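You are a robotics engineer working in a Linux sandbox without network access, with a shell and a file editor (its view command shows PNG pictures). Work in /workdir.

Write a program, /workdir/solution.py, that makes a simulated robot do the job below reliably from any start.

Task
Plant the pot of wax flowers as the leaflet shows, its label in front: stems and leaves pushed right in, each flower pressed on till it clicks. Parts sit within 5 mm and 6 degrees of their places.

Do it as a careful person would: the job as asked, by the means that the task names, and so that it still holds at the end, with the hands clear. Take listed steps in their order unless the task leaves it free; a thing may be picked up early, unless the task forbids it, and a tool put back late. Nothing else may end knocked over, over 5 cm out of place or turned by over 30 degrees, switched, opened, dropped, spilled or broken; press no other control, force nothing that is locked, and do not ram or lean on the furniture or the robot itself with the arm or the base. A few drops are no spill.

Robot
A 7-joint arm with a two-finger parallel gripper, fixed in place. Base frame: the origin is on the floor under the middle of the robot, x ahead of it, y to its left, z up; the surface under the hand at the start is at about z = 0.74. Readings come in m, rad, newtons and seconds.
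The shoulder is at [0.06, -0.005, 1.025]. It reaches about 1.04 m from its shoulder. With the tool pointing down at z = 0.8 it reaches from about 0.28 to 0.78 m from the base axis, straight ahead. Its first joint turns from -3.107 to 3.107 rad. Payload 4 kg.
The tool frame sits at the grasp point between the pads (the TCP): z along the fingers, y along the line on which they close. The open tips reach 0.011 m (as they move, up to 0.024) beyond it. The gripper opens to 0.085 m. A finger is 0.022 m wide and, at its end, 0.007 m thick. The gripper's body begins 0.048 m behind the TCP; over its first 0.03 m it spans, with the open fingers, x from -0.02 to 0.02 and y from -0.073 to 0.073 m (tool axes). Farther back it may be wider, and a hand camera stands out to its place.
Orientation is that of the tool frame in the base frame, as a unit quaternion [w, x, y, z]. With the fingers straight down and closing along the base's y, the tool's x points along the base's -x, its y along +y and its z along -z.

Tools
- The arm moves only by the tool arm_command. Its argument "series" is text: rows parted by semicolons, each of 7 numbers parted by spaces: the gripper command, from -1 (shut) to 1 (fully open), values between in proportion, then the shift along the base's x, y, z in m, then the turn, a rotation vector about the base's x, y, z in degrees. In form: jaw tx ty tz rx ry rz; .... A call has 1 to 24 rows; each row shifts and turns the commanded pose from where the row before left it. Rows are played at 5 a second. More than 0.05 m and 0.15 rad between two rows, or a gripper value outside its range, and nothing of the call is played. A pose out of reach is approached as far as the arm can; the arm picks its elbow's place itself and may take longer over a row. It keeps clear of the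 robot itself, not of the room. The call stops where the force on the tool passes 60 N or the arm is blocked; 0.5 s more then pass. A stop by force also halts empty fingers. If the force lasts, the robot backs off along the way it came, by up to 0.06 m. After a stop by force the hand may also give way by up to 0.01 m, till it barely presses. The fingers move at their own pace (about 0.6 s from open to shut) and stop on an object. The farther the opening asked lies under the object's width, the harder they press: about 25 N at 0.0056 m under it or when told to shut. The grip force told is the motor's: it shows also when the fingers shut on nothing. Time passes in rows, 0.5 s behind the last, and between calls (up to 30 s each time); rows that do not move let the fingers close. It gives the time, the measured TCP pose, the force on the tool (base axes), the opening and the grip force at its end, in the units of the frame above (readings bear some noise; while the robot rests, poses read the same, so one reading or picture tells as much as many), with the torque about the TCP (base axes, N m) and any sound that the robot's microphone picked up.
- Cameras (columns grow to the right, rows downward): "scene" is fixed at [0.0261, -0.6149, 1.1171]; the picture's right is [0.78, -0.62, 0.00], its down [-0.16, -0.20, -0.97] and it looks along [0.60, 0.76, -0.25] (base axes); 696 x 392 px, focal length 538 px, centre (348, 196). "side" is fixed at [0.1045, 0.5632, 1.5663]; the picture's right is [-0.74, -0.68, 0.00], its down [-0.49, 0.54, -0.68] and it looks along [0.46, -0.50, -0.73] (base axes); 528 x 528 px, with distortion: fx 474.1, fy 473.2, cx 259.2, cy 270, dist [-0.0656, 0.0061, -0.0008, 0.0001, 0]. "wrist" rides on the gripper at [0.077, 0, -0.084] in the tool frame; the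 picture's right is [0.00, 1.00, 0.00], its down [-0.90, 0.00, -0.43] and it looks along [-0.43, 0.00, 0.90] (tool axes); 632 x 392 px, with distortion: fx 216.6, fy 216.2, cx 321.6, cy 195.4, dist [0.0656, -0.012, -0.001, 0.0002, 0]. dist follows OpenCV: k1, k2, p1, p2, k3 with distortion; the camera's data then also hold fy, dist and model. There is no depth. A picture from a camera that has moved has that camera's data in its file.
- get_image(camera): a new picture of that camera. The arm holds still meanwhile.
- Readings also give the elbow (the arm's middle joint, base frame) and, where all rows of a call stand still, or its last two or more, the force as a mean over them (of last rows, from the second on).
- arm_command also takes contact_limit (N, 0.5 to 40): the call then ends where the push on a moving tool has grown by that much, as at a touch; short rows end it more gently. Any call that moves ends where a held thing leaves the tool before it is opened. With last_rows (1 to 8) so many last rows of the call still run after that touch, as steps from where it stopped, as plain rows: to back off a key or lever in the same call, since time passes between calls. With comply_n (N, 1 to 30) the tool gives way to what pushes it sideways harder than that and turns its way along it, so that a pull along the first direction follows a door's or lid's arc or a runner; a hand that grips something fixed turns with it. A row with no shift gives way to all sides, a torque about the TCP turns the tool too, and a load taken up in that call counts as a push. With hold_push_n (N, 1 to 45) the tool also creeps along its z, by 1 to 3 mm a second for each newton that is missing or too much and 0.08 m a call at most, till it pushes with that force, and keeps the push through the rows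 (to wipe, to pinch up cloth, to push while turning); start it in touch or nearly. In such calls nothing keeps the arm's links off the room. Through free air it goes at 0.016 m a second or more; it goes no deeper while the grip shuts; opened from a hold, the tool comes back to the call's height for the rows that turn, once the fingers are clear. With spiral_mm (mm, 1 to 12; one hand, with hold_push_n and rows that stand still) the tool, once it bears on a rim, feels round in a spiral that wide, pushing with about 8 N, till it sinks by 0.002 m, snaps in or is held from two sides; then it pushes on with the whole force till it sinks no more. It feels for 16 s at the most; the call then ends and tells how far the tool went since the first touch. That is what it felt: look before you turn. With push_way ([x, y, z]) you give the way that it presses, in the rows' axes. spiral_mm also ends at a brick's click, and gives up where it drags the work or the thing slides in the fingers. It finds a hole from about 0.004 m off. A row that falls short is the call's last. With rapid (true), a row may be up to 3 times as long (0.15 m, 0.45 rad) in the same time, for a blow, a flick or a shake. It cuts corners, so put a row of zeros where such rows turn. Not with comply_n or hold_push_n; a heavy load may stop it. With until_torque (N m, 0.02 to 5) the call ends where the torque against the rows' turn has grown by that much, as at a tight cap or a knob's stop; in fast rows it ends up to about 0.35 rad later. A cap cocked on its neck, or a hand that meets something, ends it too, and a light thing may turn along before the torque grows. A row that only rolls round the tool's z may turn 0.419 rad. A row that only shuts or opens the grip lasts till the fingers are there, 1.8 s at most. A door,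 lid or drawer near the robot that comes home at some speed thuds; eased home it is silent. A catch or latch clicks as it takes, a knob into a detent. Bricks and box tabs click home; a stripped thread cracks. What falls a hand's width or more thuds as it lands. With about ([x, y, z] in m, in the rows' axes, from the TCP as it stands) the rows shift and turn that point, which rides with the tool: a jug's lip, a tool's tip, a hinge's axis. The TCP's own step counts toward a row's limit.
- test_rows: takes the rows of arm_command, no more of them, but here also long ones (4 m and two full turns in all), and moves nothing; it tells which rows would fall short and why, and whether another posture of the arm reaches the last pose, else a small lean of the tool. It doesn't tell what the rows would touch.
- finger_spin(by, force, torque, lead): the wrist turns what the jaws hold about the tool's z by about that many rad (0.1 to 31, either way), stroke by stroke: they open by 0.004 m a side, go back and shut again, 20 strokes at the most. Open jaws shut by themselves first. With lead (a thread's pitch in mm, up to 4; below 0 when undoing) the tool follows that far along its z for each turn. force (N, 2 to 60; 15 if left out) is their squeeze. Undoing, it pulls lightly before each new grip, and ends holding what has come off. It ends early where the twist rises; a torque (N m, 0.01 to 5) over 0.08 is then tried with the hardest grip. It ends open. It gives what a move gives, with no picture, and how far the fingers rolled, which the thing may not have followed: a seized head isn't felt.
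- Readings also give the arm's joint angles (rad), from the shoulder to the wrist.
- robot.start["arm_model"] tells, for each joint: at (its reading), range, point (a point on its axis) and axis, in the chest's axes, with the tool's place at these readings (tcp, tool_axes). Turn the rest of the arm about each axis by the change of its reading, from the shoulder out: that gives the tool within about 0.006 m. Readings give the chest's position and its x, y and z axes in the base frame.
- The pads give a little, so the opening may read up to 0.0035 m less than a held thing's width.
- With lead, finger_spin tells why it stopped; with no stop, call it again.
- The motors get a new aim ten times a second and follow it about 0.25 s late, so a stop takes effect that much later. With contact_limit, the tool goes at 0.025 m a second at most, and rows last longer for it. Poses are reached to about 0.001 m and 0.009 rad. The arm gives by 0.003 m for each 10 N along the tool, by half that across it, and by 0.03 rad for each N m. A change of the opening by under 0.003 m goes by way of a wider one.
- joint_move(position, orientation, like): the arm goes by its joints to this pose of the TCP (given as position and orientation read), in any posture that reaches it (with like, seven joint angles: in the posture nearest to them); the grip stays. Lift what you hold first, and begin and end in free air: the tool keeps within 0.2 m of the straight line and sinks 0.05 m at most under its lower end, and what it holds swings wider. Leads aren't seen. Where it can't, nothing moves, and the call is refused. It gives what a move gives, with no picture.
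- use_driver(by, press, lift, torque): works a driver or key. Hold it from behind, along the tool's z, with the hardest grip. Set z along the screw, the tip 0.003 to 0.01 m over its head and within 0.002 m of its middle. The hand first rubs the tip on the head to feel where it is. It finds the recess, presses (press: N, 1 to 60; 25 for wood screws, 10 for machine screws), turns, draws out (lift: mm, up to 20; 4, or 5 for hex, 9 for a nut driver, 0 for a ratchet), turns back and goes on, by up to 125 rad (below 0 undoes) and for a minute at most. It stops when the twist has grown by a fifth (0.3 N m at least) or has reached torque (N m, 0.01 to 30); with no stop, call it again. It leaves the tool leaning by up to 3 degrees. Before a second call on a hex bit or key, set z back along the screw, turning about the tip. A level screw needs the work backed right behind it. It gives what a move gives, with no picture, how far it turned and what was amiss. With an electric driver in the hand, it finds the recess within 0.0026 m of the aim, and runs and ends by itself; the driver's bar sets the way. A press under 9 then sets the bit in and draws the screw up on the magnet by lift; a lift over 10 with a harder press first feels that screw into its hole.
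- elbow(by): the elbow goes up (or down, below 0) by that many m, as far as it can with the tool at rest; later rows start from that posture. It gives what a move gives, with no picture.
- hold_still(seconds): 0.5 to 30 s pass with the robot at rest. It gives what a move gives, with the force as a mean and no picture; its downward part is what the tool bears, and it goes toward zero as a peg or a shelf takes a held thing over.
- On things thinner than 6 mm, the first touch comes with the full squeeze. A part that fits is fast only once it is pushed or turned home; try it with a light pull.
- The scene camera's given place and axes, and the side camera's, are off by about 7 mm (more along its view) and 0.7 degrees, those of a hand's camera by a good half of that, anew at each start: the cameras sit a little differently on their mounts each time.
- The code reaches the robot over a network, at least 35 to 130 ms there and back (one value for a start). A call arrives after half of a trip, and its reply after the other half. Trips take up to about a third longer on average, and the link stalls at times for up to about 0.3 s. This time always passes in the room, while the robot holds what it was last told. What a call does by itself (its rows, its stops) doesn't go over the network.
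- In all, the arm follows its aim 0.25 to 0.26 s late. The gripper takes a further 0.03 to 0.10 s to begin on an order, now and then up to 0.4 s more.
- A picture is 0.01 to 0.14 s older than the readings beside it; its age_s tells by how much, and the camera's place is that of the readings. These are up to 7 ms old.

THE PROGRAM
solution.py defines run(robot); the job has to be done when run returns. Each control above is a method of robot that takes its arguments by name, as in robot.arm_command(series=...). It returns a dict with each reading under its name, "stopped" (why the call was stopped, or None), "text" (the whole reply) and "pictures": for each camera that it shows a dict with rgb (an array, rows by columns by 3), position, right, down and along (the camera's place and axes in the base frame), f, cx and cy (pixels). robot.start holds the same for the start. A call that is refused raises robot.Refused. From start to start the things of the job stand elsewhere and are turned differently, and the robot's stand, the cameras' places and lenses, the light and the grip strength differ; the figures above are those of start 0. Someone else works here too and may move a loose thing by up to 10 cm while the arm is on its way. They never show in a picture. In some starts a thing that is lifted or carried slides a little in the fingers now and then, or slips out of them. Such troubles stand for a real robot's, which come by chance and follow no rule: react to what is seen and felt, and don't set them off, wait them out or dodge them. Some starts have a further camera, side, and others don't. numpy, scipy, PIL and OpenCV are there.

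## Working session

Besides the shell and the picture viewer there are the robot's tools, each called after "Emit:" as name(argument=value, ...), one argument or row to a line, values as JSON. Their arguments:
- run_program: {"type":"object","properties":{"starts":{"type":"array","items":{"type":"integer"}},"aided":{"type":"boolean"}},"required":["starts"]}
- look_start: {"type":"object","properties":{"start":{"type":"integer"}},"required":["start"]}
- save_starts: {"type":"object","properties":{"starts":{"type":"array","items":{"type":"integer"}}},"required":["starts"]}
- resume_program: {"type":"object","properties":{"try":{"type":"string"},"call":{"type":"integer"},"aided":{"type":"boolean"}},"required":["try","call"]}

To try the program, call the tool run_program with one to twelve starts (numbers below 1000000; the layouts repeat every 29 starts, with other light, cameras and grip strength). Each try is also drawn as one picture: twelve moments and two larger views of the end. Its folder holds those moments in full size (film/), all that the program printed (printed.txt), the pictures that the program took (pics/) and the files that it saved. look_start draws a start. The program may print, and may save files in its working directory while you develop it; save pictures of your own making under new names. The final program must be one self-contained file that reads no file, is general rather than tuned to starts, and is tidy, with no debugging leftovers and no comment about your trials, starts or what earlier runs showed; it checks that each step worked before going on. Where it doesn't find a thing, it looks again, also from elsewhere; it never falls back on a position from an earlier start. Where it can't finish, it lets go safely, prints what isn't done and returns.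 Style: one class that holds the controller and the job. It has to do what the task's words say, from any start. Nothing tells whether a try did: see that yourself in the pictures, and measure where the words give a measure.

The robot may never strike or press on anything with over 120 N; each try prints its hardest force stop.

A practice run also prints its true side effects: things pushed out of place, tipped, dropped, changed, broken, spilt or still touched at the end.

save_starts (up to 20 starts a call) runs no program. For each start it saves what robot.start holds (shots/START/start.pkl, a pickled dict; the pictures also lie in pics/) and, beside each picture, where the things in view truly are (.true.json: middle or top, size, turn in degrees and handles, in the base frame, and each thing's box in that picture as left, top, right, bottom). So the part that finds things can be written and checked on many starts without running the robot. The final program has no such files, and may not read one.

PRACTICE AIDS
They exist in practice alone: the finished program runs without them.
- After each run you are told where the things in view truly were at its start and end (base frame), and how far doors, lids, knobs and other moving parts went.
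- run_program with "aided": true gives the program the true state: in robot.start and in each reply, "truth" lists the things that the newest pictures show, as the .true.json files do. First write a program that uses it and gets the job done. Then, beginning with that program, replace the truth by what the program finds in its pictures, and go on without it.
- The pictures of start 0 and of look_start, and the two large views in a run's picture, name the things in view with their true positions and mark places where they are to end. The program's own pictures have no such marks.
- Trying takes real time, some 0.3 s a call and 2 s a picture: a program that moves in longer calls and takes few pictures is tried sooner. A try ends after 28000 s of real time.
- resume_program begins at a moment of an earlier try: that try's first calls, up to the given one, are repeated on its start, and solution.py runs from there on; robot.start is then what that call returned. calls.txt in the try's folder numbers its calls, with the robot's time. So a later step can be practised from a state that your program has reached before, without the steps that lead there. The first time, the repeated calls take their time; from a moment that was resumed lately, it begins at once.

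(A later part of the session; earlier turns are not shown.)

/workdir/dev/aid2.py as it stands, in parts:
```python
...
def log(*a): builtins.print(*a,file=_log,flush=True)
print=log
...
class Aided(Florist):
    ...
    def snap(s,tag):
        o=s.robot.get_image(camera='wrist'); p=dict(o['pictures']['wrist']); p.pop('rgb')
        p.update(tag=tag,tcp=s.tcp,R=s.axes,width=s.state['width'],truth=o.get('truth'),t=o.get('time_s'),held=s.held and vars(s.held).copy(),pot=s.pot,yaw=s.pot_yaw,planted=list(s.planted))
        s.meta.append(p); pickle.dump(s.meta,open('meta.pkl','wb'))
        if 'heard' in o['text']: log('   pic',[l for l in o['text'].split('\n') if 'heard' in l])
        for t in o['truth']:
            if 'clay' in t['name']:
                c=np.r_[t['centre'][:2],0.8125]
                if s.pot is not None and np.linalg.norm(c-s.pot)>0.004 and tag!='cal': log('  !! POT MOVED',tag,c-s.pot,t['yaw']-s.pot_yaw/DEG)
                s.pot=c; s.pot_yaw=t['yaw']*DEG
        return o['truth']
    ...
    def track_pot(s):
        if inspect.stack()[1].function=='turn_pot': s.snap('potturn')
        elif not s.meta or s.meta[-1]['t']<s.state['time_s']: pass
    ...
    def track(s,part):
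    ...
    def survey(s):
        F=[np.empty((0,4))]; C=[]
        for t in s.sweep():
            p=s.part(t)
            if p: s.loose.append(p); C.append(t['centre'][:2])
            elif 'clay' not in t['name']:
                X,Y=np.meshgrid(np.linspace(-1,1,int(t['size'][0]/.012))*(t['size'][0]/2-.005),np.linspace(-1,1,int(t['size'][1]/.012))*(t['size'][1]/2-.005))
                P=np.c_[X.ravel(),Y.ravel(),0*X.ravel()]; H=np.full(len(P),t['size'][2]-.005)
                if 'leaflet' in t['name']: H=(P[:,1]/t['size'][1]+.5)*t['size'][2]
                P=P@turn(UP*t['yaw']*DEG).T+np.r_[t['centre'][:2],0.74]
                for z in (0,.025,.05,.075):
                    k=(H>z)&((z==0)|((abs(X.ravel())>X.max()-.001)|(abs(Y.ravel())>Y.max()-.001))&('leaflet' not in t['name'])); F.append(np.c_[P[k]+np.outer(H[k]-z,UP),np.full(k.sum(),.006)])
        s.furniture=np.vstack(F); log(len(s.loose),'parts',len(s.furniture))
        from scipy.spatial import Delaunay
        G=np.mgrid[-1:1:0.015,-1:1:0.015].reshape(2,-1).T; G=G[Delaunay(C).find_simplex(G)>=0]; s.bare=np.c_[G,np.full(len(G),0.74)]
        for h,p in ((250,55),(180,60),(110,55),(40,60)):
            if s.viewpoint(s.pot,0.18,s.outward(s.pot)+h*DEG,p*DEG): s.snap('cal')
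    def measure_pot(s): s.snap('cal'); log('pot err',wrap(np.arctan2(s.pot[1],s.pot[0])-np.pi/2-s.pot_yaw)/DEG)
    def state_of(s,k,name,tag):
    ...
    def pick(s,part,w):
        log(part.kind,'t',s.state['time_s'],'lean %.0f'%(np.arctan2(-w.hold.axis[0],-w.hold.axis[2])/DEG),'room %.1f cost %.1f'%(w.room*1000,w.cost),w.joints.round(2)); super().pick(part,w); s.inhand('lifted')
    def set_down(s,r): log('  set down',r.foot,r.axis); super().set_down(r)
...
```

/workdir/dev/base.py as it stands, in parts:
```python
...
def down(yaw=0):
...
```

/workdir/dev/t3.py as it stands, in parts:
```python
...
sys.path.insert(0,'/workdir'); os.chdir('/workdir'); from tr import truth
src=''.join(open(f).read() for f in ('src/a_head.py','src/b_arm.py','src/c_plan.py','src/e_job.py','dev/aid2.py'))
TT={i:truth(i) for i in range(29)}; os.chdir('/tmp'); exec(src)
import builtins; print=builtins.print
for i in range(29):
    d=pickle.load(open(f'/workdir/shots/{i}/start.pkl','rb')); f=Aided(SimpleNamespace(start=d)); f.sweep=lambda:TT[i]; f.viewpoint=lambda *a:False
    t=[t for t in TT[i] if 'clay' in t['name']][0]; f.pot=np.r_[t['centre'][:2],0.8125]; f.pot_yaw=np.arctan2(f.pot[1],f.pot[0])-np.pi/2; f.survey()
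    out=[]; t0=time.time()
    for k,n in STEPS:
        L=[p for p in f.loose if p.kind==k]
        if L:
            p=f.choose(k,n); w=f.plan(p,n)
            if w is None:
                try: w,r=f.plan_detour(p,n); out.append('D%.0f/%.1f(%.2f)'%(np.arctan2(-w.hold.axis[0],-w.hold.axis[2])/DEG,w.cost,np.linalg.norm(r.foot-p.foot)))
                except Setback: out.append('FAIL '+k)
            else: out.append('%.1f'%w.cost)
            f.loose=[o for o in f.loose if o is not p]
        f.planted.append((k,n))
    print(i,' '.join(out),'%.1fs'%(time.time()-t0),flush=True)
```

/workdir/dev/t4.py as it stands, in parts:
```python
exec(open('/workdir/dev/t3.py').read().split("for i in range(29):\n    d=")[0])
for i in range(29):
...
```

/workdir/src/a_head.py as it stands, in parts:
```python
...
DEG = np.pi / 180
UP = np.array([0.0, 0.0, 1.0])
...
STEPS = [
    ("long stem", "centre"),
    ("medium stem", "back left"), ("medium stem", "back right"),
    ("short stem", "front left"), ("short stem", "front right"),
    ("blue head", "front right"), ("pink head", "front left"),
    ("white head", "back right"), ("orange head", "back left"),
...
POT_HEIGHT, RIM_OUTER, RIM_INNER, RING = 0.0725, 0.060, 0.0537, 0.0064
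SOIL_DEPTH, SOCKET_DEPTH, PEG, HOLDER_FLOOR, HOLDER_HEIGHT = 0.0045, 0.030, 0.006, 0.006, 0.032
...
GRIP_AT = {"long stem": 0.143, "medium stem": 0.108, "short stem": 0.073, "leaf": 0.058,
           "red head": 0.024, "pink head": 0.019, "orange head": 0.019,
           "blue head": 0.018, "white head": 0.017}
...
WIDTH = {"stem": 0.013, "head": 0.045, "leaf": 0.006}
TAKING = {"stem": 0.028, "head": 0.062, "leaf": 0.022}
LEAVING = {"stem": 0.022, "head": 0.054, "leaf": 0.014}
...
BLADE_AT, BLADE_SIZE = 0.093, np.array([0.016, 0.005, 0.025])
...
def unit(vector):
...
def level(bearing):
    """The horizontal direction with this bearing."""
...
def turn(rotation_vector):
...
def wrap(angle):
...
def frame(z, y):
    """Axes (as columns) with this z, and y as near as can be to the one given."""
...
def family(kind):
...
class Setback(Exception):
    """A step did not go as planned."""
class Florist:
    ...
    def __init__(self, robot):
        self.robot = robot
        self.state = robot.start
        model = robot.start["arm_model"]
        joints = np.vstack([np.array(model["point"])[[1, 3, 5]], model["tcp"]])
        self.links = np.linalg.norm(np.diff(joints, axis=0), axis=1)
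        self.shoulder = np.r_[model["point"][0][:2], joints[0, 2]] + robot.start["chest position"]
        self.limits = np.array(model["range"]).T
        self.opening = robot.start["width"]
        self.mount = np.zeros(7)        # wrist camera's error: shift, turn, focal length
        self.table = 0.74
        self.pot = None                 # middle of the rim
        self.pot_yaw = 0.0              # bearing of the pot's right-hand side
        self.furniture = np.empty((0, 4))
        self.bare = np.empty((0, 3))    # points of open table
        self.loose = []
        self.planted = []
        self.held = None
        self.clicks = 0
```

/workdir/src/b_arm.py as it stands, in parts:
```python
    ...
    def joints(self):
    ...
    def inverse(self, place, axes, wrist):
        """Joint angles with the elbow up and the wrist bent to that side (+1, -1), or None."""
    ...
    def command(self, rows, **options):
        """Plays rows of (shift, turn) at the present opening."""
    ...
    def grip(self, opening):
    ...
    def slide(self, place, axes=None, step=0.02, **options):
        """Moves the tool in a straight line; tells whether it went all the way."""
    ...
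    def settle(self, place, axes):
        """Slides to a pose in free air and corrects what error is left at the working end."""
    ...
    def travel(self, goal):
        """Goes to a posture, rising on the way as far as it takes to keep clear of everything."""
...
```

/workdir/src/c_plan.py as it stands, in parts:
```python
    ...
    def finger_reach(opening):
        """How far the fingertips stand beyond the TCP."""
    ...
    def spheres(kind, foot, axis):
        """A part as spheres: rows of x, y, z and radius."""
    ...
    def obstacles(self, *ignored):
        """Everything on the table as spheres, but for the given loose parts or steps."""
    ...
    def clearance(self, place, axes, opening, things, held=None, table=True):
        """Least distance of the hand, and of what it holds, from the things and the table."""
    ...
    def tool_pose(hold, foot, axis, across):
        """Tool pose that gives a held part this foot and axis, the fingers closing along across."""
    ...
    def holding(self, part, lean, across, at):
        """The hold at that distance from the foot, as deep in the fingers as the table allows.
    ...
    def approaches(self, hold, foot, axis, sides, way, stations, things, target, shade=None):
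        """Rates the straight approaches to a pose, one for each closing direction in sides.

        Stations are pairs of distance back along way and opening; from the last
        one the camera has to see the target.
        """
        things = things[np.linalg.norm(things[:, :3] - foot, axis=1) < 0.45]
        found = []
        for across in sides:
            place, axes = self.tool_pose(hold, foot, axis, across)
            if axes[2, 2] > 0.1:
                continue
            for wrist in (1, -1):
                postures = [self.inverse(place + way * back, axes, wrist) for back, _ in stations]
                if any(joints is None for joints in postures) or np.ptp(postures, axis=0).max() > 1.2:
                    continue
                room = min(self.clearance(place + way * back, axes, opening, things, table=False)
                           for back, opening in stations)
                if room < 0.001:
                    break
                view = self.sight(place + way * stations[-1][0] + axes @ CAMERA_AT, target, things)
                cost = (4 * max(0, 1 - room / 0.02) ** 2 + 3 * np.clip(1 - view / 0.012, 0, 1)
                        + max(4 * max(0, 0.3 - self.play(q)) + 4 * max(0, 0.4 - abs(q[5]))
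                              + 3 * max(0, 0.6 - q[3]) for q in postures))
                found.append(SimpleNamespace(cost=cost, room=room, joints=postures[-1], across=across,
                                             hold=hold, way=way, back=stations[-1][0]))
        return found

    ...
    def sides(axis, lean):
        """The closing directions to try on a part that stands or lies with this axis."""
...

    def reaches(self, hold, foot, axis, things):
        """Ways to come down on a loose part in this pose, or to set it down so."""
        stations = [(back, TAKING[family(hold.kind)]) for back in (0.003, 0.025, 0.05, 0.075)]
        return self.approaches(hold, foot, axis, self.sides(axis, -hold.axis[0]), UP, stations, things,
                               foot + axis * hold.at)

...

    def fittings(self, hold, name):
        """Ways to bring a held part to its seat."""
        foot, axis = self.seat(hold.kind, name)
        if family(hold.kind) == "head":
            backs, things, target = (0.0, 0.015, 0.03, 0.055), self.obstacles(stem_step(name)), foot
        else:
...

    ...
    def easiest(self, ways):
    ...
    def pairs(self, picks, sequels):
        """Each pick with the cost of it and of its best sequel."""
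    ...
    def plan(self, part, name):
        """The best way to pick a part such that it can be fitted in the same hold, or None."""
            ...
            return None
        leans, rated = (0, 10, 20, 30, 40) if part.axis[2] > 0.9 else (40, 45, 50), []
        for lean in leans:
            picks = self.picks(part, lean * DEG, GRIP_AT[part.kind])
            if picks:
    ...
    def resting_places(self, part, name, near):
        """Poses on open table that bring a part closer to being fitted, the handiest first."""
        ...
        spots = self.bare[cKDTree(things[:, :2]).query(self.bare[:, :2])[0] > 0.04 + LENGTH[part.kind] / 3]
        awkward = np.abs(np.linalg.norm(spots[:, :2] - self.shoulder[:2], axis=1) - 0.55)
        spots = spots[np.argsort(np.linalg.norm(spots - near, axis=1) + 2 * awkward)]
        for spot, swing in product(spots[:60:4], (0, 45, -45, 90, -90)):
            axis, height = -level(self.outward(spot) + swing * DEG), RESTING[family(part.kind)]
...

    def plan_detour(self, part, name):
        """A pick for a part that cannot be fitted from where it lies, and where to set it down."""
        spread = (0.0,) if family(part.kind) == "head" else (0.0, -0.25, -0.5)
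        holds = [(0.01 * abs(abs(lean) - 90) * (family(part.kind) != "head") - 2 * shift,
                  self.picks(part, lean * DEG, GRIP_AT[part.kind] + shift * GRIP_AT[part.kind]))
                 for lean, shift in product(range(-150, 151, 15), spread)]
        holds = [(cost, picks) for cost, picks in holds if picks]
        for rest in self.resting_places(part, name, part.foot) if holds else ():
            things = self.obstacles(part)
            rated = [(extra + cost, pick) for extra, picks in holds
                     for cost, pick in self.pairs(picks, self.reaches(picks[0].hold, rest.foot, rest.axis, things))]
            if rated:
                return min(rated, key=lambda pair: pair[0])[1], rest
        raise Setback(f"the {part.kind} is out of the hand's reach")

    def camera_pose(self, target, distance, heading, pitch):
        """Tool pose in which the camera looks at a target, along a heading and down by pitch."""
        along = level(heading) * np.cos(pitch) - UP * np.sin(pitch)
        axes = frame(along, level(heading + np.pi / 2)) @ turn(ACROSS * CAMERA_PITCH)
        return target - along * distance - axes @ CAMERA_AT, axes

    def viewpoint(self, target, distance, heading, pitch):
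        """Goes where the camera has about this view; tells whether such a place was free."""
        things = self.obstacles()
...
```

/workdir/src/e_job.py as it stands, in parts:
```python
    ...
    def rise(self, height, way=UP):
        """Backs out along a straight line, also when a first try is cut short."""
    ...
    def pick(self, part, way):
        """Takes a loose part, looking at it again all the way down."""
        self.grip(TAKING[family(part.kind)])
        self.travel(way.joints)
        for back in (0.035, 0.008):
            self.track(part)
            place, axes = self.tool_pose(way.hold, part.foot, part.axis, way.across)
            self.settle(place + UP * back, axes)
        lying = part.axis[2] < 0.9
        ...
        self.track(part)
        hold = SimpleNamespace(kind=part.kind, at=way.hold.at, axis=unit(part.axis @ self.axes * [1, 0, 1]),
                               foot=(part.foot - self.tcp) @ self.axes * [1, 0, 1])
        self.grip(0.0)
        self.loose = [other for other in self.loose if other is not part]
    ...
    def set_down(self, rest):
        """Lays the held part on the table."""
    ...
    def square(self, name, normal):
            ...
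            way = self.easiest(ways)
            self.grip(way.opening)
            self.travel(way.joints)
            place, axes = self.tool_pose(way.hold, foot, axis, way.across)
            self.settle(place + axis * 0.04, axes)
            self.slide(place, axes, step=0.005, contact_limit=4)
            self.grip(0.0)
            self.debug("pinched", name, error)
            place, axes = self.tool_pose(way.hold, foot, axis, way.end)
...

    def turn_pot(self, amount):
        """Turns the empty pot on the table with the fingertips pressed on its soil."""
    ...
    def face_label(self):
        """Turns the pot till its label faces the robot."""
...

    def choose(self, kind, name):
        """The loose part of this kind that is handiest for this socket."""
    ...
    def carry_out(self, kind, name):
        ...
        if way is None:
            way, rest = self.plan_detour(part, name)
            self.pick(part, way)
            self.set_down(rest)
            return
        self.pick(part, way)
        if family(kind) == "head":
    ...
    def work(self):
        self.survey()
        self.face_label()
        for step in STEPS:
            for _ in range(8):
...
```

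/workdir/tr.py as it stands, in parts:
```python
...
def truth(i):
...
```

```bash
cd /workdir && python - <<'EOF'
s=open('src/c_plan.py').read()
a=s.index("    def reaches("); b=s.index("    def fittings(")
s=s[:a]+'''    def reaches(self, hold, foot, axis, things, opening=None):
        """Ways to come down on a loose part in this pose, or to set it down so."""
        stations = [(back, opening or TAKING[family(hold.kind)]) for back in (0.003, 0.025, 0.05, 0.075)]
        return self.approaches(hold, foot, axis, self.sides(axis, -hold.axis[0]), UP, stations, things,
                               foot + axis * hold.at)

    @staticmethod
    def skewed(part, at, skew):
        """A lying part as it is once fingers that close askew on it have turned it."""
        axis = turn(UP * skew) @ part.axis
        return SimpleNamespace(kind=part.kind, foot=part.foot + (part.axis - axis) * at, axis=axis)

    def picks(self, part, things, lean, at, skew=0.0):
        """Ways to take a loose part at that distance from its foot."""
        part = self.skewed(part, at, skew)
        hold = self.holding(part, lean, self.sides(part.axis, lean)[0], at)
        opening = TAKING[family(part.kind)] + 0.022 * abs(skew) + 0.028 * (part.kind == "leaf" and at > 0.07)
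        ways = self.reaches(hold, part.foot, part.axis, things, opening)
        for way in ways:
            way.skew = skew
        return ways

'''+s[b:]
s=s.replace("hold=hold, way=way, back=stations[-1][0]))","hold=hold, back=stations[-1][0], opening=stations[0][1]))")
s=s.replace('''        for lean in leans:
            picks = self.picks(part, lean * DEG, GRIP_AT[part.kind])''','''        for lean in leans:
            picks = self.picks(part, self.obstacles(part), lean * DEG, GRIP_AT[part.kind])''')
a=s.index("    def plan_detour("); b=s.index("    def camera_pose(")
s=s[:a]+'''    def plan_detour(self, part, name):
        """A pick for a part that cannot be fitted from where it lies, and where to set it down."""
        things, usual, picks = self.obstacles(part), GRIP_AT[part.kind], []
        rod = family(part.kind) != "head"
        places = [usual * share for share in (1, 0.7, 0.45, 0.2)] + [BLADE_AT] * (part.kind == "leaf")
        for at, skew in product(places, np.arange(-2, 3) * 20 * DEG) if rod else [(usual, 0.0)]:
            turned = self.skewed(part, at, skew)
            load = self.spheres(part.kind, turned.foot, turned.axis)
            if skew and (cKDTree(things[:, :3]).query(load[:, :3])[0] - load[:, 3]).min() < 0.008:
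                continue
            for lean in range(-150, 151, 15):
                for way in self.picks(part, things, lean * DEG, at, skew):
                    way.cost += rod * 0.005 * abs(abs(lean) - 90) + 15 * abs(at - usual) + 1.5 * abs(skew)
                    picks.append(way)
        picks = sorted(picks, key=lambda way: way.cost)[:40]
        for rest in self.resting_places(part, name, part.foot) if picks else ():
            rated = [pair for pick in picks
                     for pair in self.pairs([pick], self.reaches(pick.hold, rest.foot, rest.axis, things))]
            if rated:
                return min(rated, key=lambda pair: pair[0])[1], rest
        raise Setback(f"the {part.kind} is out of the hand's reach")

'''+s[b:]
open('src/c_plan.py','w').write(s)
s=open('src/a_head.py').read()
s=s.replace('TAKING = {"stem": 0.028, "head": 0.062, "leaf": 0.022}','TAKING = {"stem": 0.026, "head": 0.062, "leaf": 0.018}')
open('src/a_head.py','w').write(s)
s=open('src/e_job.py').read()
s=s.replace('''        self.grip(TAKING[family(part.kind)])
        self.travel(way.joints)
        for back in (0.035, 0.008):
            self.track(part)
            place, axes = self.tool_pose(way.hold, part.foot, part.axis, way.across)
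''','''        self.grip(way.opening)
        self.travel(way.joints)
        for back in (0.035, 0.008):
            self.track(part)
            taken = self.skewed(part, way.hold.at, way.skew)
            place, axes = self.tool_pose(way.hold, taken.foot, taken.axis, way.across)
''')
s=s.replace('''        hold = SimpleNamespace(kind=part.kind, at=way.hold.at, axis=unit(part.axis @ self.axes * [1, 0, 1]),
                               foot=(part.foot - self.tcp) @ self.axes * [1, 0, 1])
''','''        taken = self.skewed(part, way.hold.at, way.skew)
        hold = SimpleNamespace(kind=part.kind, at=way.hold.at, axis=unit(taken.axis @ self.axes * [1, 0, 1]),
                               foot=(taken.foot - self.tcp) @ self.axes * [1, 0, 1])
''')
s=s.replace('''        self.held = None
        self.grip(TAKING[family(hold.kind)])
''','''        self.held = None
        self.grip(max(TAKING[family(hold.kind)], self.state["width"] + 0.012))
''')
s=s.replace('''    def choose(self''','''    def make_room(self):
        """Moves a leaf away from the pot while that is still empty and the hand has room there."""
        for leaf in [part for part in self.loose if part.kind == "leaf"]:
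            if np.linalg.norm((leaf.foot + leaf.axis * GRIP_AT["leaf"] - self.pot)[:2]) < 0.13:
                try:
                    self.move_aside(leaf, "left")
                except Setback as trouble:
                    print(f"leaf: {trouble}")
                    self.rise(0.05)

    def move_aside(self, part, name):
        way, rest = self.plan_detour(part, name)
        self.pick(part, way)
        self.set_down(rest)

    def choose(self''')
s=s.replace('''            way, rest = self.plan_detour(part, name)
            self.pick(part, way)
            self.set_down(rest)
            return
        self.pick(part, way)''','''            return self.move_aside(part, name)
        self.pick(part, way)''')
s=s.replace('''        self.survey()
        self.face_label()''','''        self.survey()
        self.make_room()
        self.face_label()''')
open('src/e_job.py','w').write(s)
s=open('src/c_plan.py').read()
s=s.replace('''        awkward = np.abs(''','''        spots = spots[np.linalg.norm(spots[:, :2] - self.pot[:2], axis=1) > 0.17]
        awkward = np.abs(''')
open('src/c_plan.py','w').write(s)
s=open('dev/aid2.py').read()
s=s.replace("""'room %.1f cost %.1f'%(w.room*1000,w.cost),w.joints.round(2)); super().pick""","""'at %.3f skew %.0f room %.1f cost %.1f'%(w.hold.at,w.skew/DEG,w.room*1000,w.cost),w.joints.round(2)); super().pick""")
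open('dev/aid2.py','w').write(s)
s=open('dev/t3.py').read()
a=s.index("    out=[]; t0")
s=s[:a]+'''    out=[]; t0=time.time()
    def det(p,n,tag):
        try: w,r=f.plan_detour(p,n); out.append(tag+'(l%.0f at%.0f sk%.0f r%.0f c%.1f d%.2f)'%(np.arctan2(-w.hold.axis[0],-w.hold.axis[2])/DEG,w.hold.at*1000,w.skew/DEG,w.room*1000,w.cost,np.linalg.norm(r.foot-p.foot))); p.foot,p.axis=r.foot,r.axis
        except Setback: out.append(tag+' FAIL')
    f.move_aside=lambda p,n:det(p,n,'early'); f.make_room()
    for k,n in STEPS:
        L=[p for p in f.loose if p.kind==k]
        if L:
            p=f.choose(k,n)
            if k=='leaf':
                w=f.plan(p,n)
                if w is None: det(p,n,'D')
                else: out.append('%.1f'%w.cost)
            f.loose=[o for o in f.loose if o is not p]
        f.planted.append((k,n))
    print(i,' '.join(out),'%.1fs'%(time.time()-t0),flush=True)
'''
open('dev/t3.py','w').write(s)
EOF
timeout 570 python dev/t3.py
```

```text
0 0.7 D(l-75 at58 sk0 r38 c0.1 d0.06) 1.2s
1 0.0 D(l105 at58 sk0 r22 c0.1 d0.16) 1.1s
2 D(l105 at58 sk0 r38 c0.1 d0.40) 0.0 1.4s
3 D(l90 at58 sk0 r12 c0.6 d0.11) D(l120 at58 sk0 r34 c0.5 d0.09) 1.7s
4 early(l120 at41 sk0 r19 c0.4 d0.29) 0.8 1.0 2.3s
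5 0.1 0.5 0.4s
6 early(l75 at58 sk0 r20 c0.1 d0.08) D(l90 at58 sk0 r35 c0.1 d0.37) D(l105 at58 sk-20 r39 c0.6 d0.52) 3.0s
7 1.1 0.0 0.5s
8 3.4 D(l75 at58 sk-20 r39 c0.7 d0.08) 1.0s
9 early(l105 at58 sk20 r16 c0.8 d0.31) D(l90 at58 sk0 r40 c0.0 d0.35) 0.1 2.6s
10 D(l105 at58 sk0 r20 c0.1 d0.03) D(l90 at58 sk40 r41 c1.0 d0.22) 1.9s
11 early(l90 at41 sk20 r19 c0.8 d0.38) 0.0 0.3 1.1s
12 0.2 D(l105 at58 sk20 r39 c0.8 d0.15) 0.9s
13 D(l75 at12 sk0 r15 c1.0 d0.19) 0.0 1.1s
14 2.6 0.0 0.4s
15 early FAIL early(l90 at26 sk0 r20 c0.5 d0.05) D FAIL 0.4 2.8s
16 0.0 0.0 0.4s
17 D(l105 at93 sk0 r27 c0.9 d0.15) 0.0 1.2s
18 0.0 1.4 0.4s
19 D(l105 at58 sk0 r24 c0.1 d0.35) 0.3 1.3s
20 0.0 0.0 0.5s
21 0.0 0.3 0.4s
22 D(l105 at58 sk0 r9 c1.7 d0.39) D(l120 at58 sk40 r25 c1.3 d0.56) 1.0s
23 1.4 D(l90 at58 sk-20 r40 c0.8 d0.29) 1.0s
24 D(l105 at58 sk20 r39 c0.6 d0.11) D(l105 at58 sk0 r38 c0.3 d0.21) 1.7s
25 D(l105 at93 sk20 r21 c1.1 d0.18) 0.1 1.2s
26 D(l105 at93 sk-20 r26 c1.3 d0.30) D(l60 at58 sk40 r35 c1.2 d0.03) 1.2s
27 D(l90 at58 sk-20 r40 c0.8 d0.21) 0.7 1.2s
28 0.3 D(l45 at58 sk20 r27 c0.8 d0.22) 0.5s
```

```bash
cd /workdir && python - <<'EOF'
from tr import truth
for t in truth(15): print(t['name'],t['centre'],t['yaw'],t['tilt'])
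EOF
ls shots/15/pics; python mont.py pics/a.png 2 1.2 shots/15/pics/*.png
```

```text
clay flower pot [0.599, 0.103, 0.777] -79.0 0
short stem [0.606, 0.34, 0.789] -121.0 0
short stem [0.58, 0.297, 0.789] -121.0 0
medium stem [0.667, 0.333, 0.806] -121.0 0
medium stem [0.641, 0.29, 0.806] -121.0 0
long stem [0.694, 0.376, 0.824] -121.0 1
leaf pick [0.64, 0.154, 0.745] -130.0 90
leaf pick [0.485, 0.043, 0.745] -171.0 90
pink peony head [0.475, -0.13, 0.755] 173.0 0
blue blossom head [0.592, -0.139, 0.752] 49.0 0
orange succulent head [0.645, -0.287, 0.755] 9.0 0
white daisy head [0.622, -0.015, 0.75] 33.0 0
red rose head [0.675, -0.156, 0.759] -115.0 0
000_scene.json
000_scene.png
000_scene.true.json
000_side.json
000_side.png
000_side.true.json
000_wrist.json
000_wrist.png
000_wrist.true.json
```

View /workdir/pics/a.png

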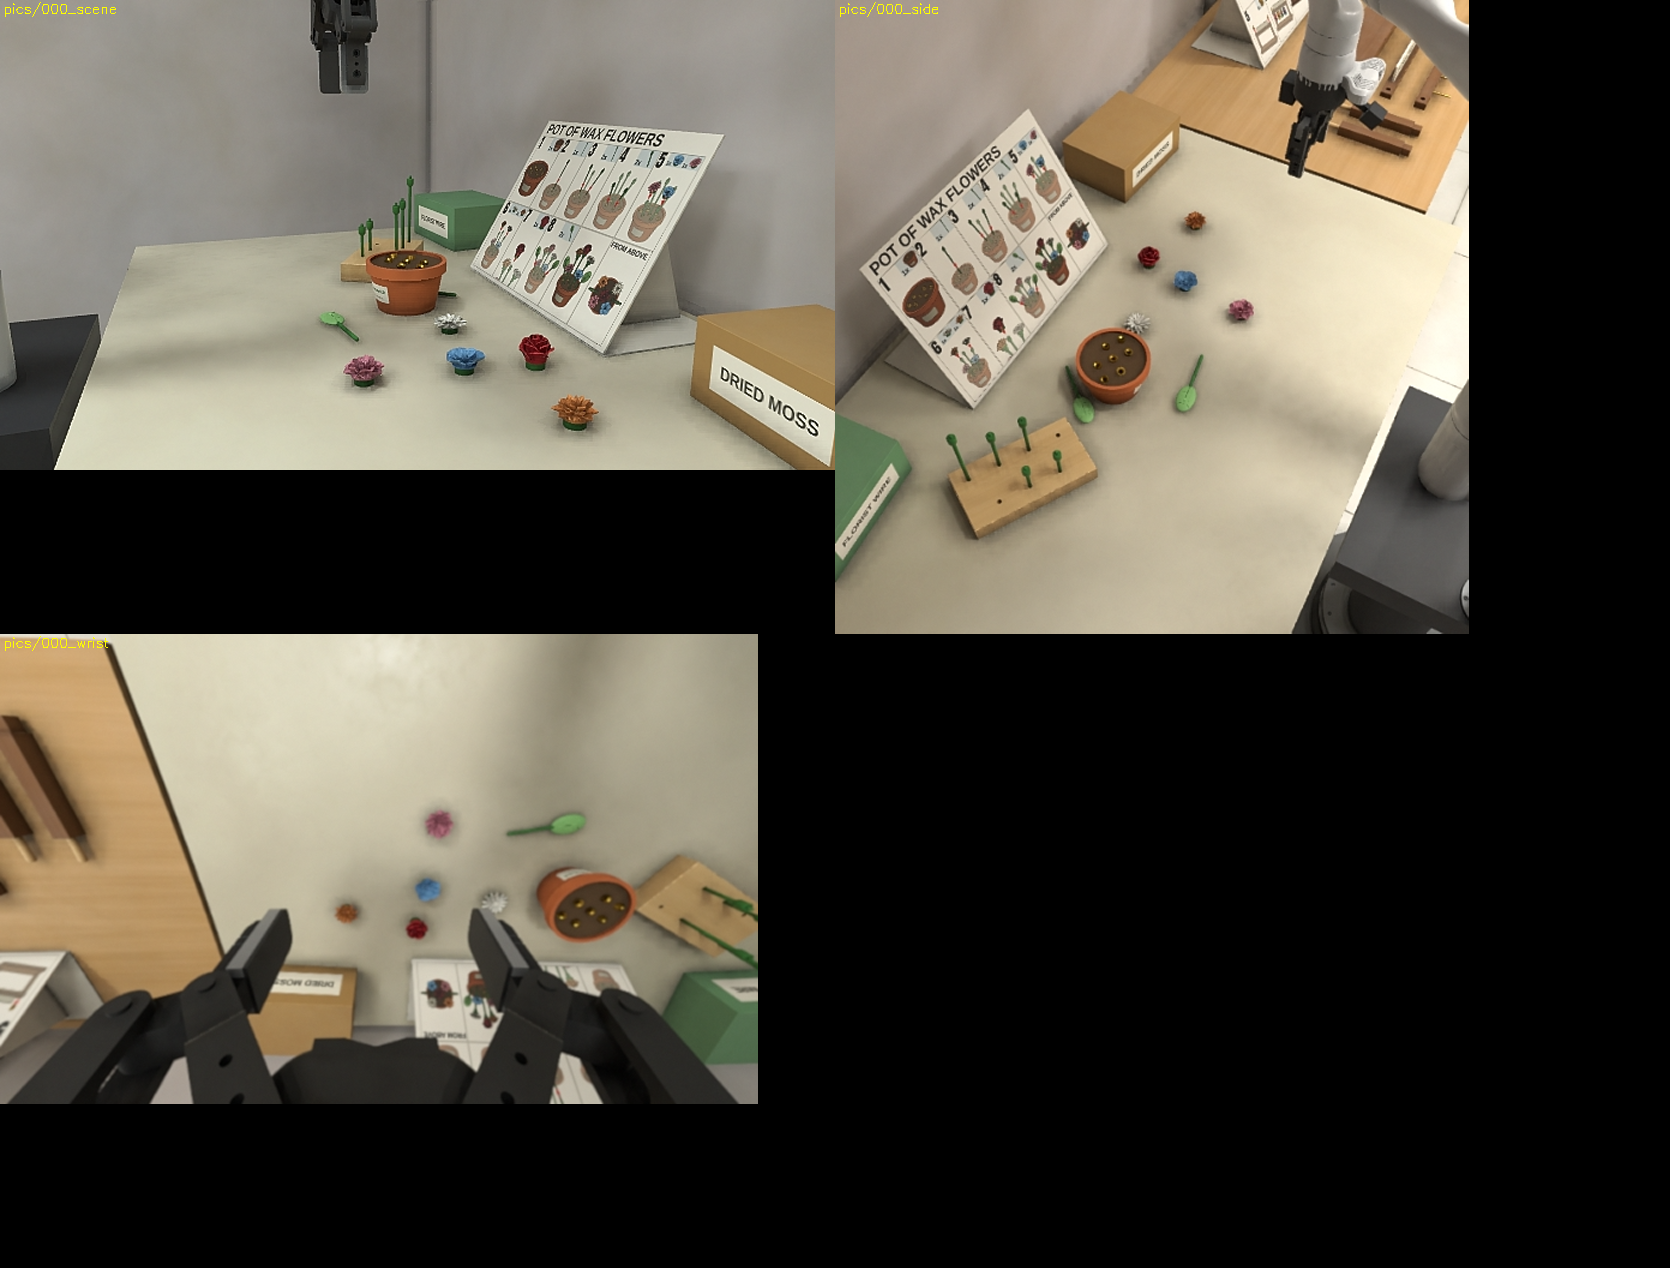

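```bash
cd /workdir && python - <<'EOF'
s=open('src/e_job.py').read()
a=s.index("    def turn_pot("); b=s.index("    def move_aside(")
s=s[:a]+'''    def move_pot(self, amount, shift):
        """Turns and shifts the empty pot on the table with the fingertips pressed on its soil."""
        self.grip(0.078)
        over = UP * (self.finger_reach(self.opening) - SOIL_DEPTH)
        things, ways = self.obstacles(), []
        things = things[np.linalg.norm(things[:, :2] - self.pot[:2], axis=1) > RIM_OUTER]
        for side, wrist in product((1, -1), repeat=2):
            axes = frame(-UP, level(self.pot_yaw + side * np.pi / 2))
            joints = self.inverse(self.pot + over + UP * 0.05, axes, wrist)
            room = min(self.clearance(self.pot + over + shift * share, turn(UP * amount * share) @ axes,
                                      self.opening, things) for share in np.linspace(0, 1, 8))
            if joints is not None and abs(joints[6] + amount) < 2.9 and room > 0:
                ways.append(SimpleNamespace(cost=4 * max(0, 1 - room / 0.02), joints=joints, axes=axes))
        way = self.easiest(ways)
        self.travel(way.joints)
        self.track_pot()
        self.settle(self.pot + over + UP * 0.008, way.axes)
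        self.slide(self.pot + over - UP * 0.004, way.axes, step=0.003, contact_limit=3)
        count = int(max(abs(amount) / 0.17, np.linalg.norm(shift) / 0.005)) + 1
        self.command([np.zeros(6)] * 4 + [np.r_[shift, UP * amount] / count] * count, hold_push_n=22)
        self.grip(0.085)
        self.rise(0.07)
        self.pot, self.pot_yaw = self.pot + shift, self.pot_yaw + amount
        self.measure_pot()

    # ------------------------------------------------------------------- the job

    def make_room(self):
        """Moves leaves away from the pot while that is still empty and can itself give way."""
        for leaf in [part for part in self.loose if part.kind == "leaf"]:
            away = (self.pot - leaf.foot - leaf.axis * GRIP_AT["leaf"]) * [1, 1, 0]
            for again in (False, True) if np.linalg.norm(away) < 0.13 else ():
                try:
                    if again:
                        self.move_pot(0.0, unit(away) * 0.04)
                    self.move_aside(leaf, "left")
                    break
                except Setback as trouble:
                    print(f"leaf: {trouble}")

    def face_label(self, home):
        """Turns the pot where it stood till its label faces the robot."""
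        for _ in range(6):
            error = wrap(np.arctan2(self.pot[1], self.pot[0]) - np.pi / 2 - self.pot_yaw)
            shift = home - self.pot
            if abs(error) < 6 * DEG and np.linalg.norm(shift) < 0.02:
                return
            self.move_pot(np.clip(1.06 * error, -110 * DEG, 110 * DEG), shift * (np.linalg.norm(shift) > 0.02))
        raise Setback("the pot could not be turned")

'''+s[b:]
s=s.replace('''        self.make_room()
        self.face_label()''','''        home = self.pot
        self.make_room()
        self.face_label(home)''')
open('src/e_job.py','w').write(s)
s=open('dev/aid2.py').read()
s=s.replace("=='turn_pot'","=='move_pot'").replace("log('pot err',","log('pot',s.pot,'err',")
open('dev/aid2.py','w').write(s)
s=open('dev/t3.py').read()
s=s.replace("except Setback: out.append(tag+' FAIL')","except Setback:\n            out.append(tag+' FAIL')\n            if tag=='early': raise").replace("f.make_room()","f.move_pot=lambda a,sh:setattr(f,'pot',f.pot+sh); f.make_room()").replace("for i in range(29):\n    d=","for i in (15,11):\n    d=")
open('dev/t5.py','w').write(s)
EOF
python dev/t5.py; cat src/a_head.py src/b_arm.py src/c_plan.py src/e_job.py dev/aid2.py > solution.py
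```

```text
leaf: the leaf is out of the hand's reach
leaf: the leaf is out of the hand's reach
leaf: the leaf is out of the hand's reach
15 early FAIL early(l75 at93 sk-40 r19 c1.7 d0.13) early FAIL early FAIL D(l90 at41 sk0 r19 c0.3 d0.12) 1.4 4.1s
11 early(l90 at41 sk20 r19 c0.8 d0.38) 0.0 0.3 1.0s
```

```bash
cd /workdir && python - <<'EOF'
s=open('src/e_job.py').read()
s=s.replace('''            for again in (False, True) if np.linalg.norm(away) < 0.13 else ():
                try:
                    if again:''','''            for within in (0.13, 0.1):
                if np.linalg.norm(away) > within:
                    break
                try:
                    if within < 0.13:''')
open('src/e_job.py','w').write(s)
EOF
cat src/a_head.py src/b_arm.py src/c_plan.py src/e_job.py dev/aid2.py > solution.py
```

```text
(no output)
```

Emit:
run_program(
  starts=[44,51,57,32],
  aided=true,
)

```text
start 44: the program ran to its end; ended at 90 s after 71 calls; force stops 0; side effects: posy stem is still touched; picture: runs/023_start44/film.png
truly, at the start (base frame, m): clay flower pot middle [0.599, 0.103, 0.777], turned -79.0 degrees; short stem middle [0.606, 0.34, 0.789], turned -121.0 degrees; short stem middle [0.581, 0.297, 0.789], turned -121.0 degrees; medium stem middle [0.667, 0.333, 0.806], turned -121.0 degrees; medium stem middle [0.641, 0.29, 0.806], turned -121.0 degrees; long stem middle [0.694, 0.375, 0.824], turned -121.0 degrees; leaf pick middle [0.64, 0.154, 0.745], turned -130.0 degrees; leaf pick middle [0.485, 0.043, 0.745], turned -171.0 degrees; pink peony head middle [0.475, -0.13, 0.755], turned 173.0 degrees; blue blossom head middle [0.592, -0.139, 0.752], turned 49.0 degrees; orange succulent head middle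 [0.645, -0.287, 0.755], turned 9.0 degrees; white daisy head middle [0.622, -0.015, 0.75], turned 33.0 degrees; red rose head middle [0.675, -0.156, 0.759], turned -115.0 degrees; stem holder middle [0.63, 0.325, 0.756], turned -121.0 degrees
truly, at the end (base frame, m): clay flower pot middle [0.601, 0.1, 0.777], turned -83.0 degrees; short stem middle [0.606, 0.34, 0.789], turned -121.0 degrees; short stem middle [0.581, 0.297, 0.789], turned -121.0 degrees; medium stem middle [0.667, 0.333, 0.806], turned -121.0 degrees; medium stem middle [0.641, 0.29, 0.806], turned -121.0 degrees; long stem middle [0.601, 0.1, 0.996], turned -111.0 degrees; leaf pick middle [0.64, 0.154, 0.745], turned -130.0 degrees; leaf pick middle [0.485, 0.043, 0.745], turned -171.0 degrees; pink peony head middle [0.475, -0.13, 0.755], turned 173.0 degrees; blue blossom head middle [0.592, -0.139, 0.752], turned 49.0 degrees; orange succulent head middle [0.645, -0.287, 0.755], turned 9.0 degrees; white daisy head middle [0.622, -0.015, 0.75], turned 33.0 degrees; red rose head middle [0.675, -0.156, 0.759], turned -115.0 degrees; flower pot leaflet middle [0.865, 0.049, 0.873], turned -91.0 degrees; stem holder middle [0.63, 0.325, 0.756], turned -121.0 degrees

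start 51: the program ran to its end; ended at 79 s after 57 calls; force stops 0; side effects: posy stem is still touched; picture: runs/023_start51/film.png
truly, at the start (base frame, m): clay flower pot middle [0.565, 0.202, 0.777], turned -171.0 degrees; short stem middle [0.543, 0.392, 0.789], turned -91.0 degrees; short stem middle [0.542, 0.342, 0.789], turned -91.0 degrees; medium stem middle [0.6, 0.416, 0.806], turned -91.0 degrees; medium stem middle [0.599, 0.366, 0.806], turned -91.0 degrees; long stem middle [0.598, 0.465, 0.824], turned -91.0 degrees; leaf pick middle [0.665, 0.477, 0.745], turned 143.0 degrees; leaf pick middle [0.663, 0.561, 0.745], turned 57.0 degrees; pink peony head middle [0.593, -0.125, 0.755], turned -148.0 degrees; blue blossom head middle [0.57, 0.043, 0.752], turned 9.0 degrees; orange succulent head middle [0.441, 0.008, 0.755], turned -120.0 degrees; white daisy head middle [0.663, 0.038, 0.75], turned 89.0 degrees; red rose head middle [0.51, -0.172, 0.759], turned -86.0 degrees; stem holder middle [0.571, 0.391, 0.756], turned -91.0 degrees
truly, at the end (base frame, m): clay flower pot middle [0.57, 0.204, 0.777], turned -66.0 degrees; short stem middle [0.543, 0.392, 0.789], turned -91.0 degrees; short stem middle [0.542, 0.342, 0.789], turned -91.0 degrees; medium stem middle [0.6, 0.416, 0.806], turned -91.0 degrees; medium stem middle [0.599, 0.366, 0.806], turned -91.0 degrees; long stem middle [0.57, 0.204, 0.995], turned -131.0 degrees; leaf pick middle [0.665, 0.477, 0.745], turned 143.0 degrees; leaf pick middle [0.663, 0.561, 0.745], turned 57.0 degrees; pink peony head middle [0.593, -0.125, 0.755], turned -148.0 degrees; blue blossom head middle [0.57, 0.043, 0.752], turned 9.0 degrees; orange succulent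 head middle [0.441, 0.008, 0.755], turned -120.0 degrees; white daisy head middle [0.663, 0.038, 0.75], turned 89.0 degrees; red rose head middle [0.51, -0.172, 0.759], turned -86.0 degrees; flower pot leaflet middle [0.826, 0.253, 0.873], turned -84.0 degrees; stem holder middle [0.571, 0.391, 0.756], turned -91.0 degrees

start 57: the program ran to its end; ended at 84 s after 63 calls; force stops 0; side effects: posy stem is still touched; picture: runs/023_start57/film.png
truly, at the start (base frame, m): clay flower pot middle [0.68, 0.104, 0.777], turned -179.0 degrees; short stem middle [0.503, 0.289, 0.789], turned -86.0 degrees; short stem middle [0.506, 0.239, 0.789], turned -86.0 degrees; medium stem middle [0.557, 0.317, 0.806], turned -86.0 degrees; medium stem middle [0.56, 0.267, 0.806], turned -86.0 degrees; long stem middle [0.556, 0.368, 0.824], turned -86.0 degrees; leaf pick middle [0.43, 0.309, 0.745], turned 159.0 degrees; leaf pick middle [0.697, 0.504, 0.745], turned -126.0 degrees; pink peony head middle [0.527, 0.001, 0.755], turned -104.0 degrees; blue blossom head middle [0.5, 0.132, 0.752], turned -19.0 degrees; orange succulent head middle [0.615, -0.238, 0.755], turned -109.0 degrees; white daisy head middle [0.404, -0.037, 0.75], turned 113.0 degrees; red rose head middle [0.803, -0.149, 0.759], turned -97.0 degrees
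truly, at the end (base frame, m): clay flower pot middle [0.686, 0.188, 0.777], turned -70.0 degrees; short stem middle [0.503, 0.289, 0.789], turned -86.0 degrees; short stem middle [0.506, 0.239, 0.789], turned -86.0 degrees; medium stem middle [0.557, 0.317, 0.806], turned -86.0 degrees; medium stem middle [0.56, 0.267, 0.806], turned -86.0 degrees; long stem middle [0.686, 0.188, 0.996], turned -107.0 degrees; leaf pick middle [0.43, 0.309, 0.745], turned 159.0 degrees; leaf pick middle [0.697, 0.504, 0.745], turned -126.0 degrees; pink peony head middle [0.527, 0.001, 0.755], turned -104.0 degrees; blue blossom head middle [0.5, 0.132, 0.752], turned -19.0 degrees; orange succulent head middle [0.615, -0.238, 0.755], turned -109.0 degrees; white daisy head middle [0.404, -0.037, 0.75], turned 113.0 degrees; red rose head middle [0.803, -0.149, 0.759], turned -97.0 degrees; flower pot leaflet middle [0.866, 0.149, 0.873], turned -94.0 degrees; stem holder middle [0.531, 0.291, 0.756], turned -86.0 degrees

start 32: the program ran to its end; ended at 74 s after 55 calls; force stops 0; side effects: posy stem is still touched; picture: runs/023_start32/film.png
truly, at the start (base frame, m): clay flower pot middle [0.622, 0.03, 0.777], turned -100.0 degrees; short stem middle [0.582, 0.345, 0.789], turned -90.0 degrees; short stem middle [0.582, 0.295, 0.789], turned -90.0 degrees; medium stem middle [0.638, 0.37, 0.806], turned -90.0 degrees; medium stem middle [0.638, 0.32, 0.806], turned -90.0 degrees; long stem middle [0.64, 0.421, 0.824], turned -90.0 degrees; leaf pick middle [0.706, 0.248, 0.745], turned 150.0 degrees; leaf pick middle [0.478, 0.326, 0.745], turned 155.0 degrees; pink peony head middle [0.622, -0.151, 0.755], turned -119.0 degrees; blue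 blossom head middle [0.751, -0.169, 0.752], turned -106.0 degrees; orange succulent head middle [0.338, -0.142, 0.755], turned 102.0 degrees; white daisy head middle [0.709, 0.193, 0.75], turned -44.0 degrees; red rose head middle [0.661, -0.258, 0.759], turned -166.0 degrees
truly, at the end (base frame, m): clay flower pot middle [0.627, 0.028, 0.777], turned -90.0 degrees; short stem middle [0.582, 0.345, 0.789], turned -90.0 degrees; short stem middle [0.582, 0.295, 0.789], turned -90.0 degrees; medium stem middle [0.638, 0.37, 0.806], turned -90.0 degrees; medium stem middle [0.638, 0.32, 0.806], turned -90.0 degrees; long stem middle [0.627, 0.027, 0.995], turned -111.0 degrees; leaf pick middle [0.706, 0.248, 0.745], turned 150.0 degrees; leaf pick middle [0.478, 0.326, 0.745], turned 155.0 degrees; pink peony head middle [0.622, -0.151, 0.755], turned -119.0 degrees; blue blossom head middle [0.751, -0.169, 0.752], turned -106.0 degrees; orange succulent head middle [0.338, -0.142, 0.755], turned 102.0 degrees; white daisy head middle [0.709, 0.193, 0.75], turned -44.0 degrees; red rose head middle [0.661, -0.258, 0.759], turned -166.0 degrees; flower pot leaflet middle [0.869, 0.11, 0.873], turned -90.0 degrees; stem holder middle [0.61, 0.345, 0.756], turned -90.0 degrees
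```

```bash
cd /workdir && for s in 44 57; do echo == $s; cut -c1-170 runs/023_start$s/log.txt | head -30; done; tail -4 runs/023_start32/log.txt
```

```text
== 44
12 parts 1080
leaf: the leaf is out of the hand's reach
pot [0.586  0.079  0.8125] err -0.32211516855512085
leaf: the leaf is out of the hand's reach
leaf: the leaf is out of the hand's reach
pot [0.601  0.1    0.8125] err 2.446861933302862
long stem t 70.1 lean 20 at 0.143 skew 0 room 40.2 cost 0.0 [ 0.42  0.96  0.    0.62 -0.26  1.33 -2.28]
    gripped 84.0 [-0.7  0.8  0. ] dtilt 0.7 w 0.0124 
    lifted 85.6 [-0.1  0.7  0.2] dtilt 0.7 w 0.0124 
Traceback (most recent call last):
  File "solution.py", line 925, in run
    try: s.work(); log('done',s.state['time_s'])
         ~~~~~~^^
  File "solution.py", line 805, in work
    self.carry_out(*step)
    ~~~~~~~~~~~~~~^^^^^^^
  File "solution.py", line 780, in carry_out
    normal = self.insert(name)
  File "solution.py", line 610, in insert
    way = self.hover(name)
  File "solution.py", line 919, in hover
    w=super().hover(name); log('  fit',name,'room %.1f cost %.1f'%(w.room*1000,w.cost),w.joints.round(2),'spin %.0f'%(wrap(np.arctan2(w.across[1],w.across[0])-s.pot_yaw)/
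  File "solution.py", line 594, in hover
    self.track_pot()
    ~~~~~~~~~~~~~~^^
  File "solution.py", line 859, in track_pot
    elif not s.meta or s.meta[-1]['t']<s.state['time_s']: pass
                       ^^^^^^^^^^^^^^^^^^^^^^^^^^^^^^^^^
TypeError: '<' not supported between instances of 'NoneType' and 'float'

== 57
12 parts 748
pot [0.686  0.188  0.8125] err -4.674233022619682
long stem t 62.1 lean 10 at 0.143 skew 0 room 29.6 cost 0.0 [0.72 0.75 0.   1.   0.17 1.34 1.9 ]
    gripped 77.8 [ 0.3  0.7 -0.1] dtilt 1.0 w 0.0124 
    lifted 79.5 [-0.  -0.1  0.1] dtilt 1.0 w 0.0124 
Traceback (most recent call last):
  File "solution.py", line 925, in run
    try: s.work(); log('done',s.state['time_s'])
         ~~~~~~^^
  File "solution.py", line 805, in work
    self.carry_out(*step)
    ~~~~~~~~~~~~~~^^^^^^^
  File "solution.py", line 780, in carry_out
    normal = self.insert(name)
  File "solution.py", line 610, in insert
    way = self.hover(name)
  File "solution.py", line 919, in hover
    w=super().hover(name); log('  fit',name,'room %.1f cost %.1f'%(w.room*1000,w.cost),w.joints.round(2),'spin %.0f'%(wrap(np.arctan2(w.across[1],w.across[0])-s.pot_yaw)/
  File "solution.py", line 594, in hover
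    self.track_pot()
    ~~~~~~~~~~~~~~^^
  File "solution.py", line 859, in track_pot
    elif not s.meta or s.meta[-1]['t']<s.state['time_s']: pass
                       ^^^^^^^^^^^^^^^^^^^^^^^^^^^^^^^^^
TypeError: '<' not supported between instances of 'NoneType' and 'float'

    elif not s.meta or s.meta[-1]['t']<s.state['time_s']: pass
                       ^^^^^^^^^^^^^^^^^^^^^^^^^^^^^^^^^
TypeError: '<' not supported between instances of 'NoneType' and 'float'
```

```bash
cd /workdir && sed -i "/elif not s.meta or s.meta\[-1\]/d" dev/aid2.py && cat > dev/t6.py <<'EOF'
exec(open('/workdir/dev/t3.py').read().split("for i in range(29):\n    d=")[0])
M=pickle.load(open('/workdir/runs/023_start57/meta.pkl','rb'))
print([(m['tag'],[(t['centre'][:2],t['yaw']) for t in m['truth'] if 'clay' in t['name']]) for m in M[:12]])
M=pickle.load(open('/workdir/runs/023_start44/meta.pkl','rb'))
T=list({(t['name'],tuple(t['centre'])):t for m in M[:5] for t in m['truth']}.values())
d=pickle.load(open(f'/workdir/shots/15/start.pkl','rb')); f=Aided(SimpleNamespace(start=d)); f.sweep=lambda:T; f.viewpoint=lambda *a:False
f.pot=np.array([.599,.103,.8125]); f.pot_yaw=-79*DEG; f.survey(); p=min((p for p in f.loose if p.kind=='leaf'),key=lambda p:-p.foot[0])
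for sh in (0,.027,.04):
    f.pot=np.array([.599,.103,.8125])+unit([-.013,-.024,0])*sh; th=f.obstacles(p); n=0
    P=[(round(w.room*1000),at,sk,l) for at in (.012,.026,.041,.058,.093) for sk in (-40,-20,0,20,40) for l in range(-150,151,15) for w in f.picks(p,th,l*DEG,at,sk*DEG)]
    print(sh,len(P),sorted(P)[::-1][:12],len(list(f.resting_places(p,'left',p.foot))))
EOF
python dev/t6.py
```

```text
[('survey', [([0.68, 0.104], -179.0)]), ('survey', [([0.68, 0.104], -179.0)]), ('survey', [([0.68, 0.104], -179.0)]), ('survey', [([0.68, 0.104], -179.0)]), ('survey', [([0.68, 0.104], -179.0)]), ('cal', [([0.68, 0.104], -179.0)]), ('cal', [([0.68, 0.104], -179.0)]), ('cal', [([0.678, 0.185], -177.0)]), ('cal', [([0.678, 0.185], -177.0)]), ('potturn', [([0.678, 0.185], -177.0)]), ('cal', [([0.686, 0.188], -70.0)]), ('track long stem', [([0.686, 0.188], -70.0)])]
0 2 [(4, 0.012, 40, 105), (4, 0.012, 40, -105)] 0
0.027 26 [(19, 0.093, -40, 75), (19, 0.093, -40, 75), (18, 0.012, 40, 105), (18, 0.012, 40, -105), (10, 0.093, -40, 90), (10, 0.093, -40, -90), (10, 0.012, 40, 90), (10, 0.012, 40, -90), (8, 0.026, 40, 105), (8, 0.026, 40, -105), (5, 0.093, -20, 60), (5, 0.093, -20, 60)] 0
0.04 96 [(25, 0.012, 40, -105), (24, 0.012, 40, 105), (20, 0.093, -40, 90), (20, 0.093, -40, -90), (19, 0.093, -40, 75), (19, 0.093, -40, 75), (17, 0.012, 40, 90), (17, 0.012, 40, -90), (16, 0.026, 40, 105), (16, 0.026, 40, -105), (13, 0.012, 20, 105), (13, 0.012, 20, -105)] 0
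```

```bash
cd /workdir && python - <<'EOF'
s=open('dev/aid2.py').read()
s=s.replace("G=G[Delaunay(C).find_simplex(G)>=0];","H=G[Delaunay(C).find_simplex(G)>=0]; G=G[(cKDTree(H).query(G)[0]<0.09)&(np.hypot(*G.T)>0.42)&(G[:,1]>np.min(C,0)[1])];")
s=s.replace(" and tag!='cal'","")
open('dev/aid2.py','w').write(s)
s=open('src/c_plan.py').read()
s=s.replace("spots[:60:4]","spots[:150:6]")
open('src/c_plan.py','w').write(s)
EOF
python dev/t6.py | tail -3 | awk '{print $1,$2,$NF}'; cat src/a_head.py src/b_arm.py src/c_plan.py src/e_job.py dev/aid2.py > solution.py
```

```text
0 2 19
0.027 26 18
0.04 96 23
```

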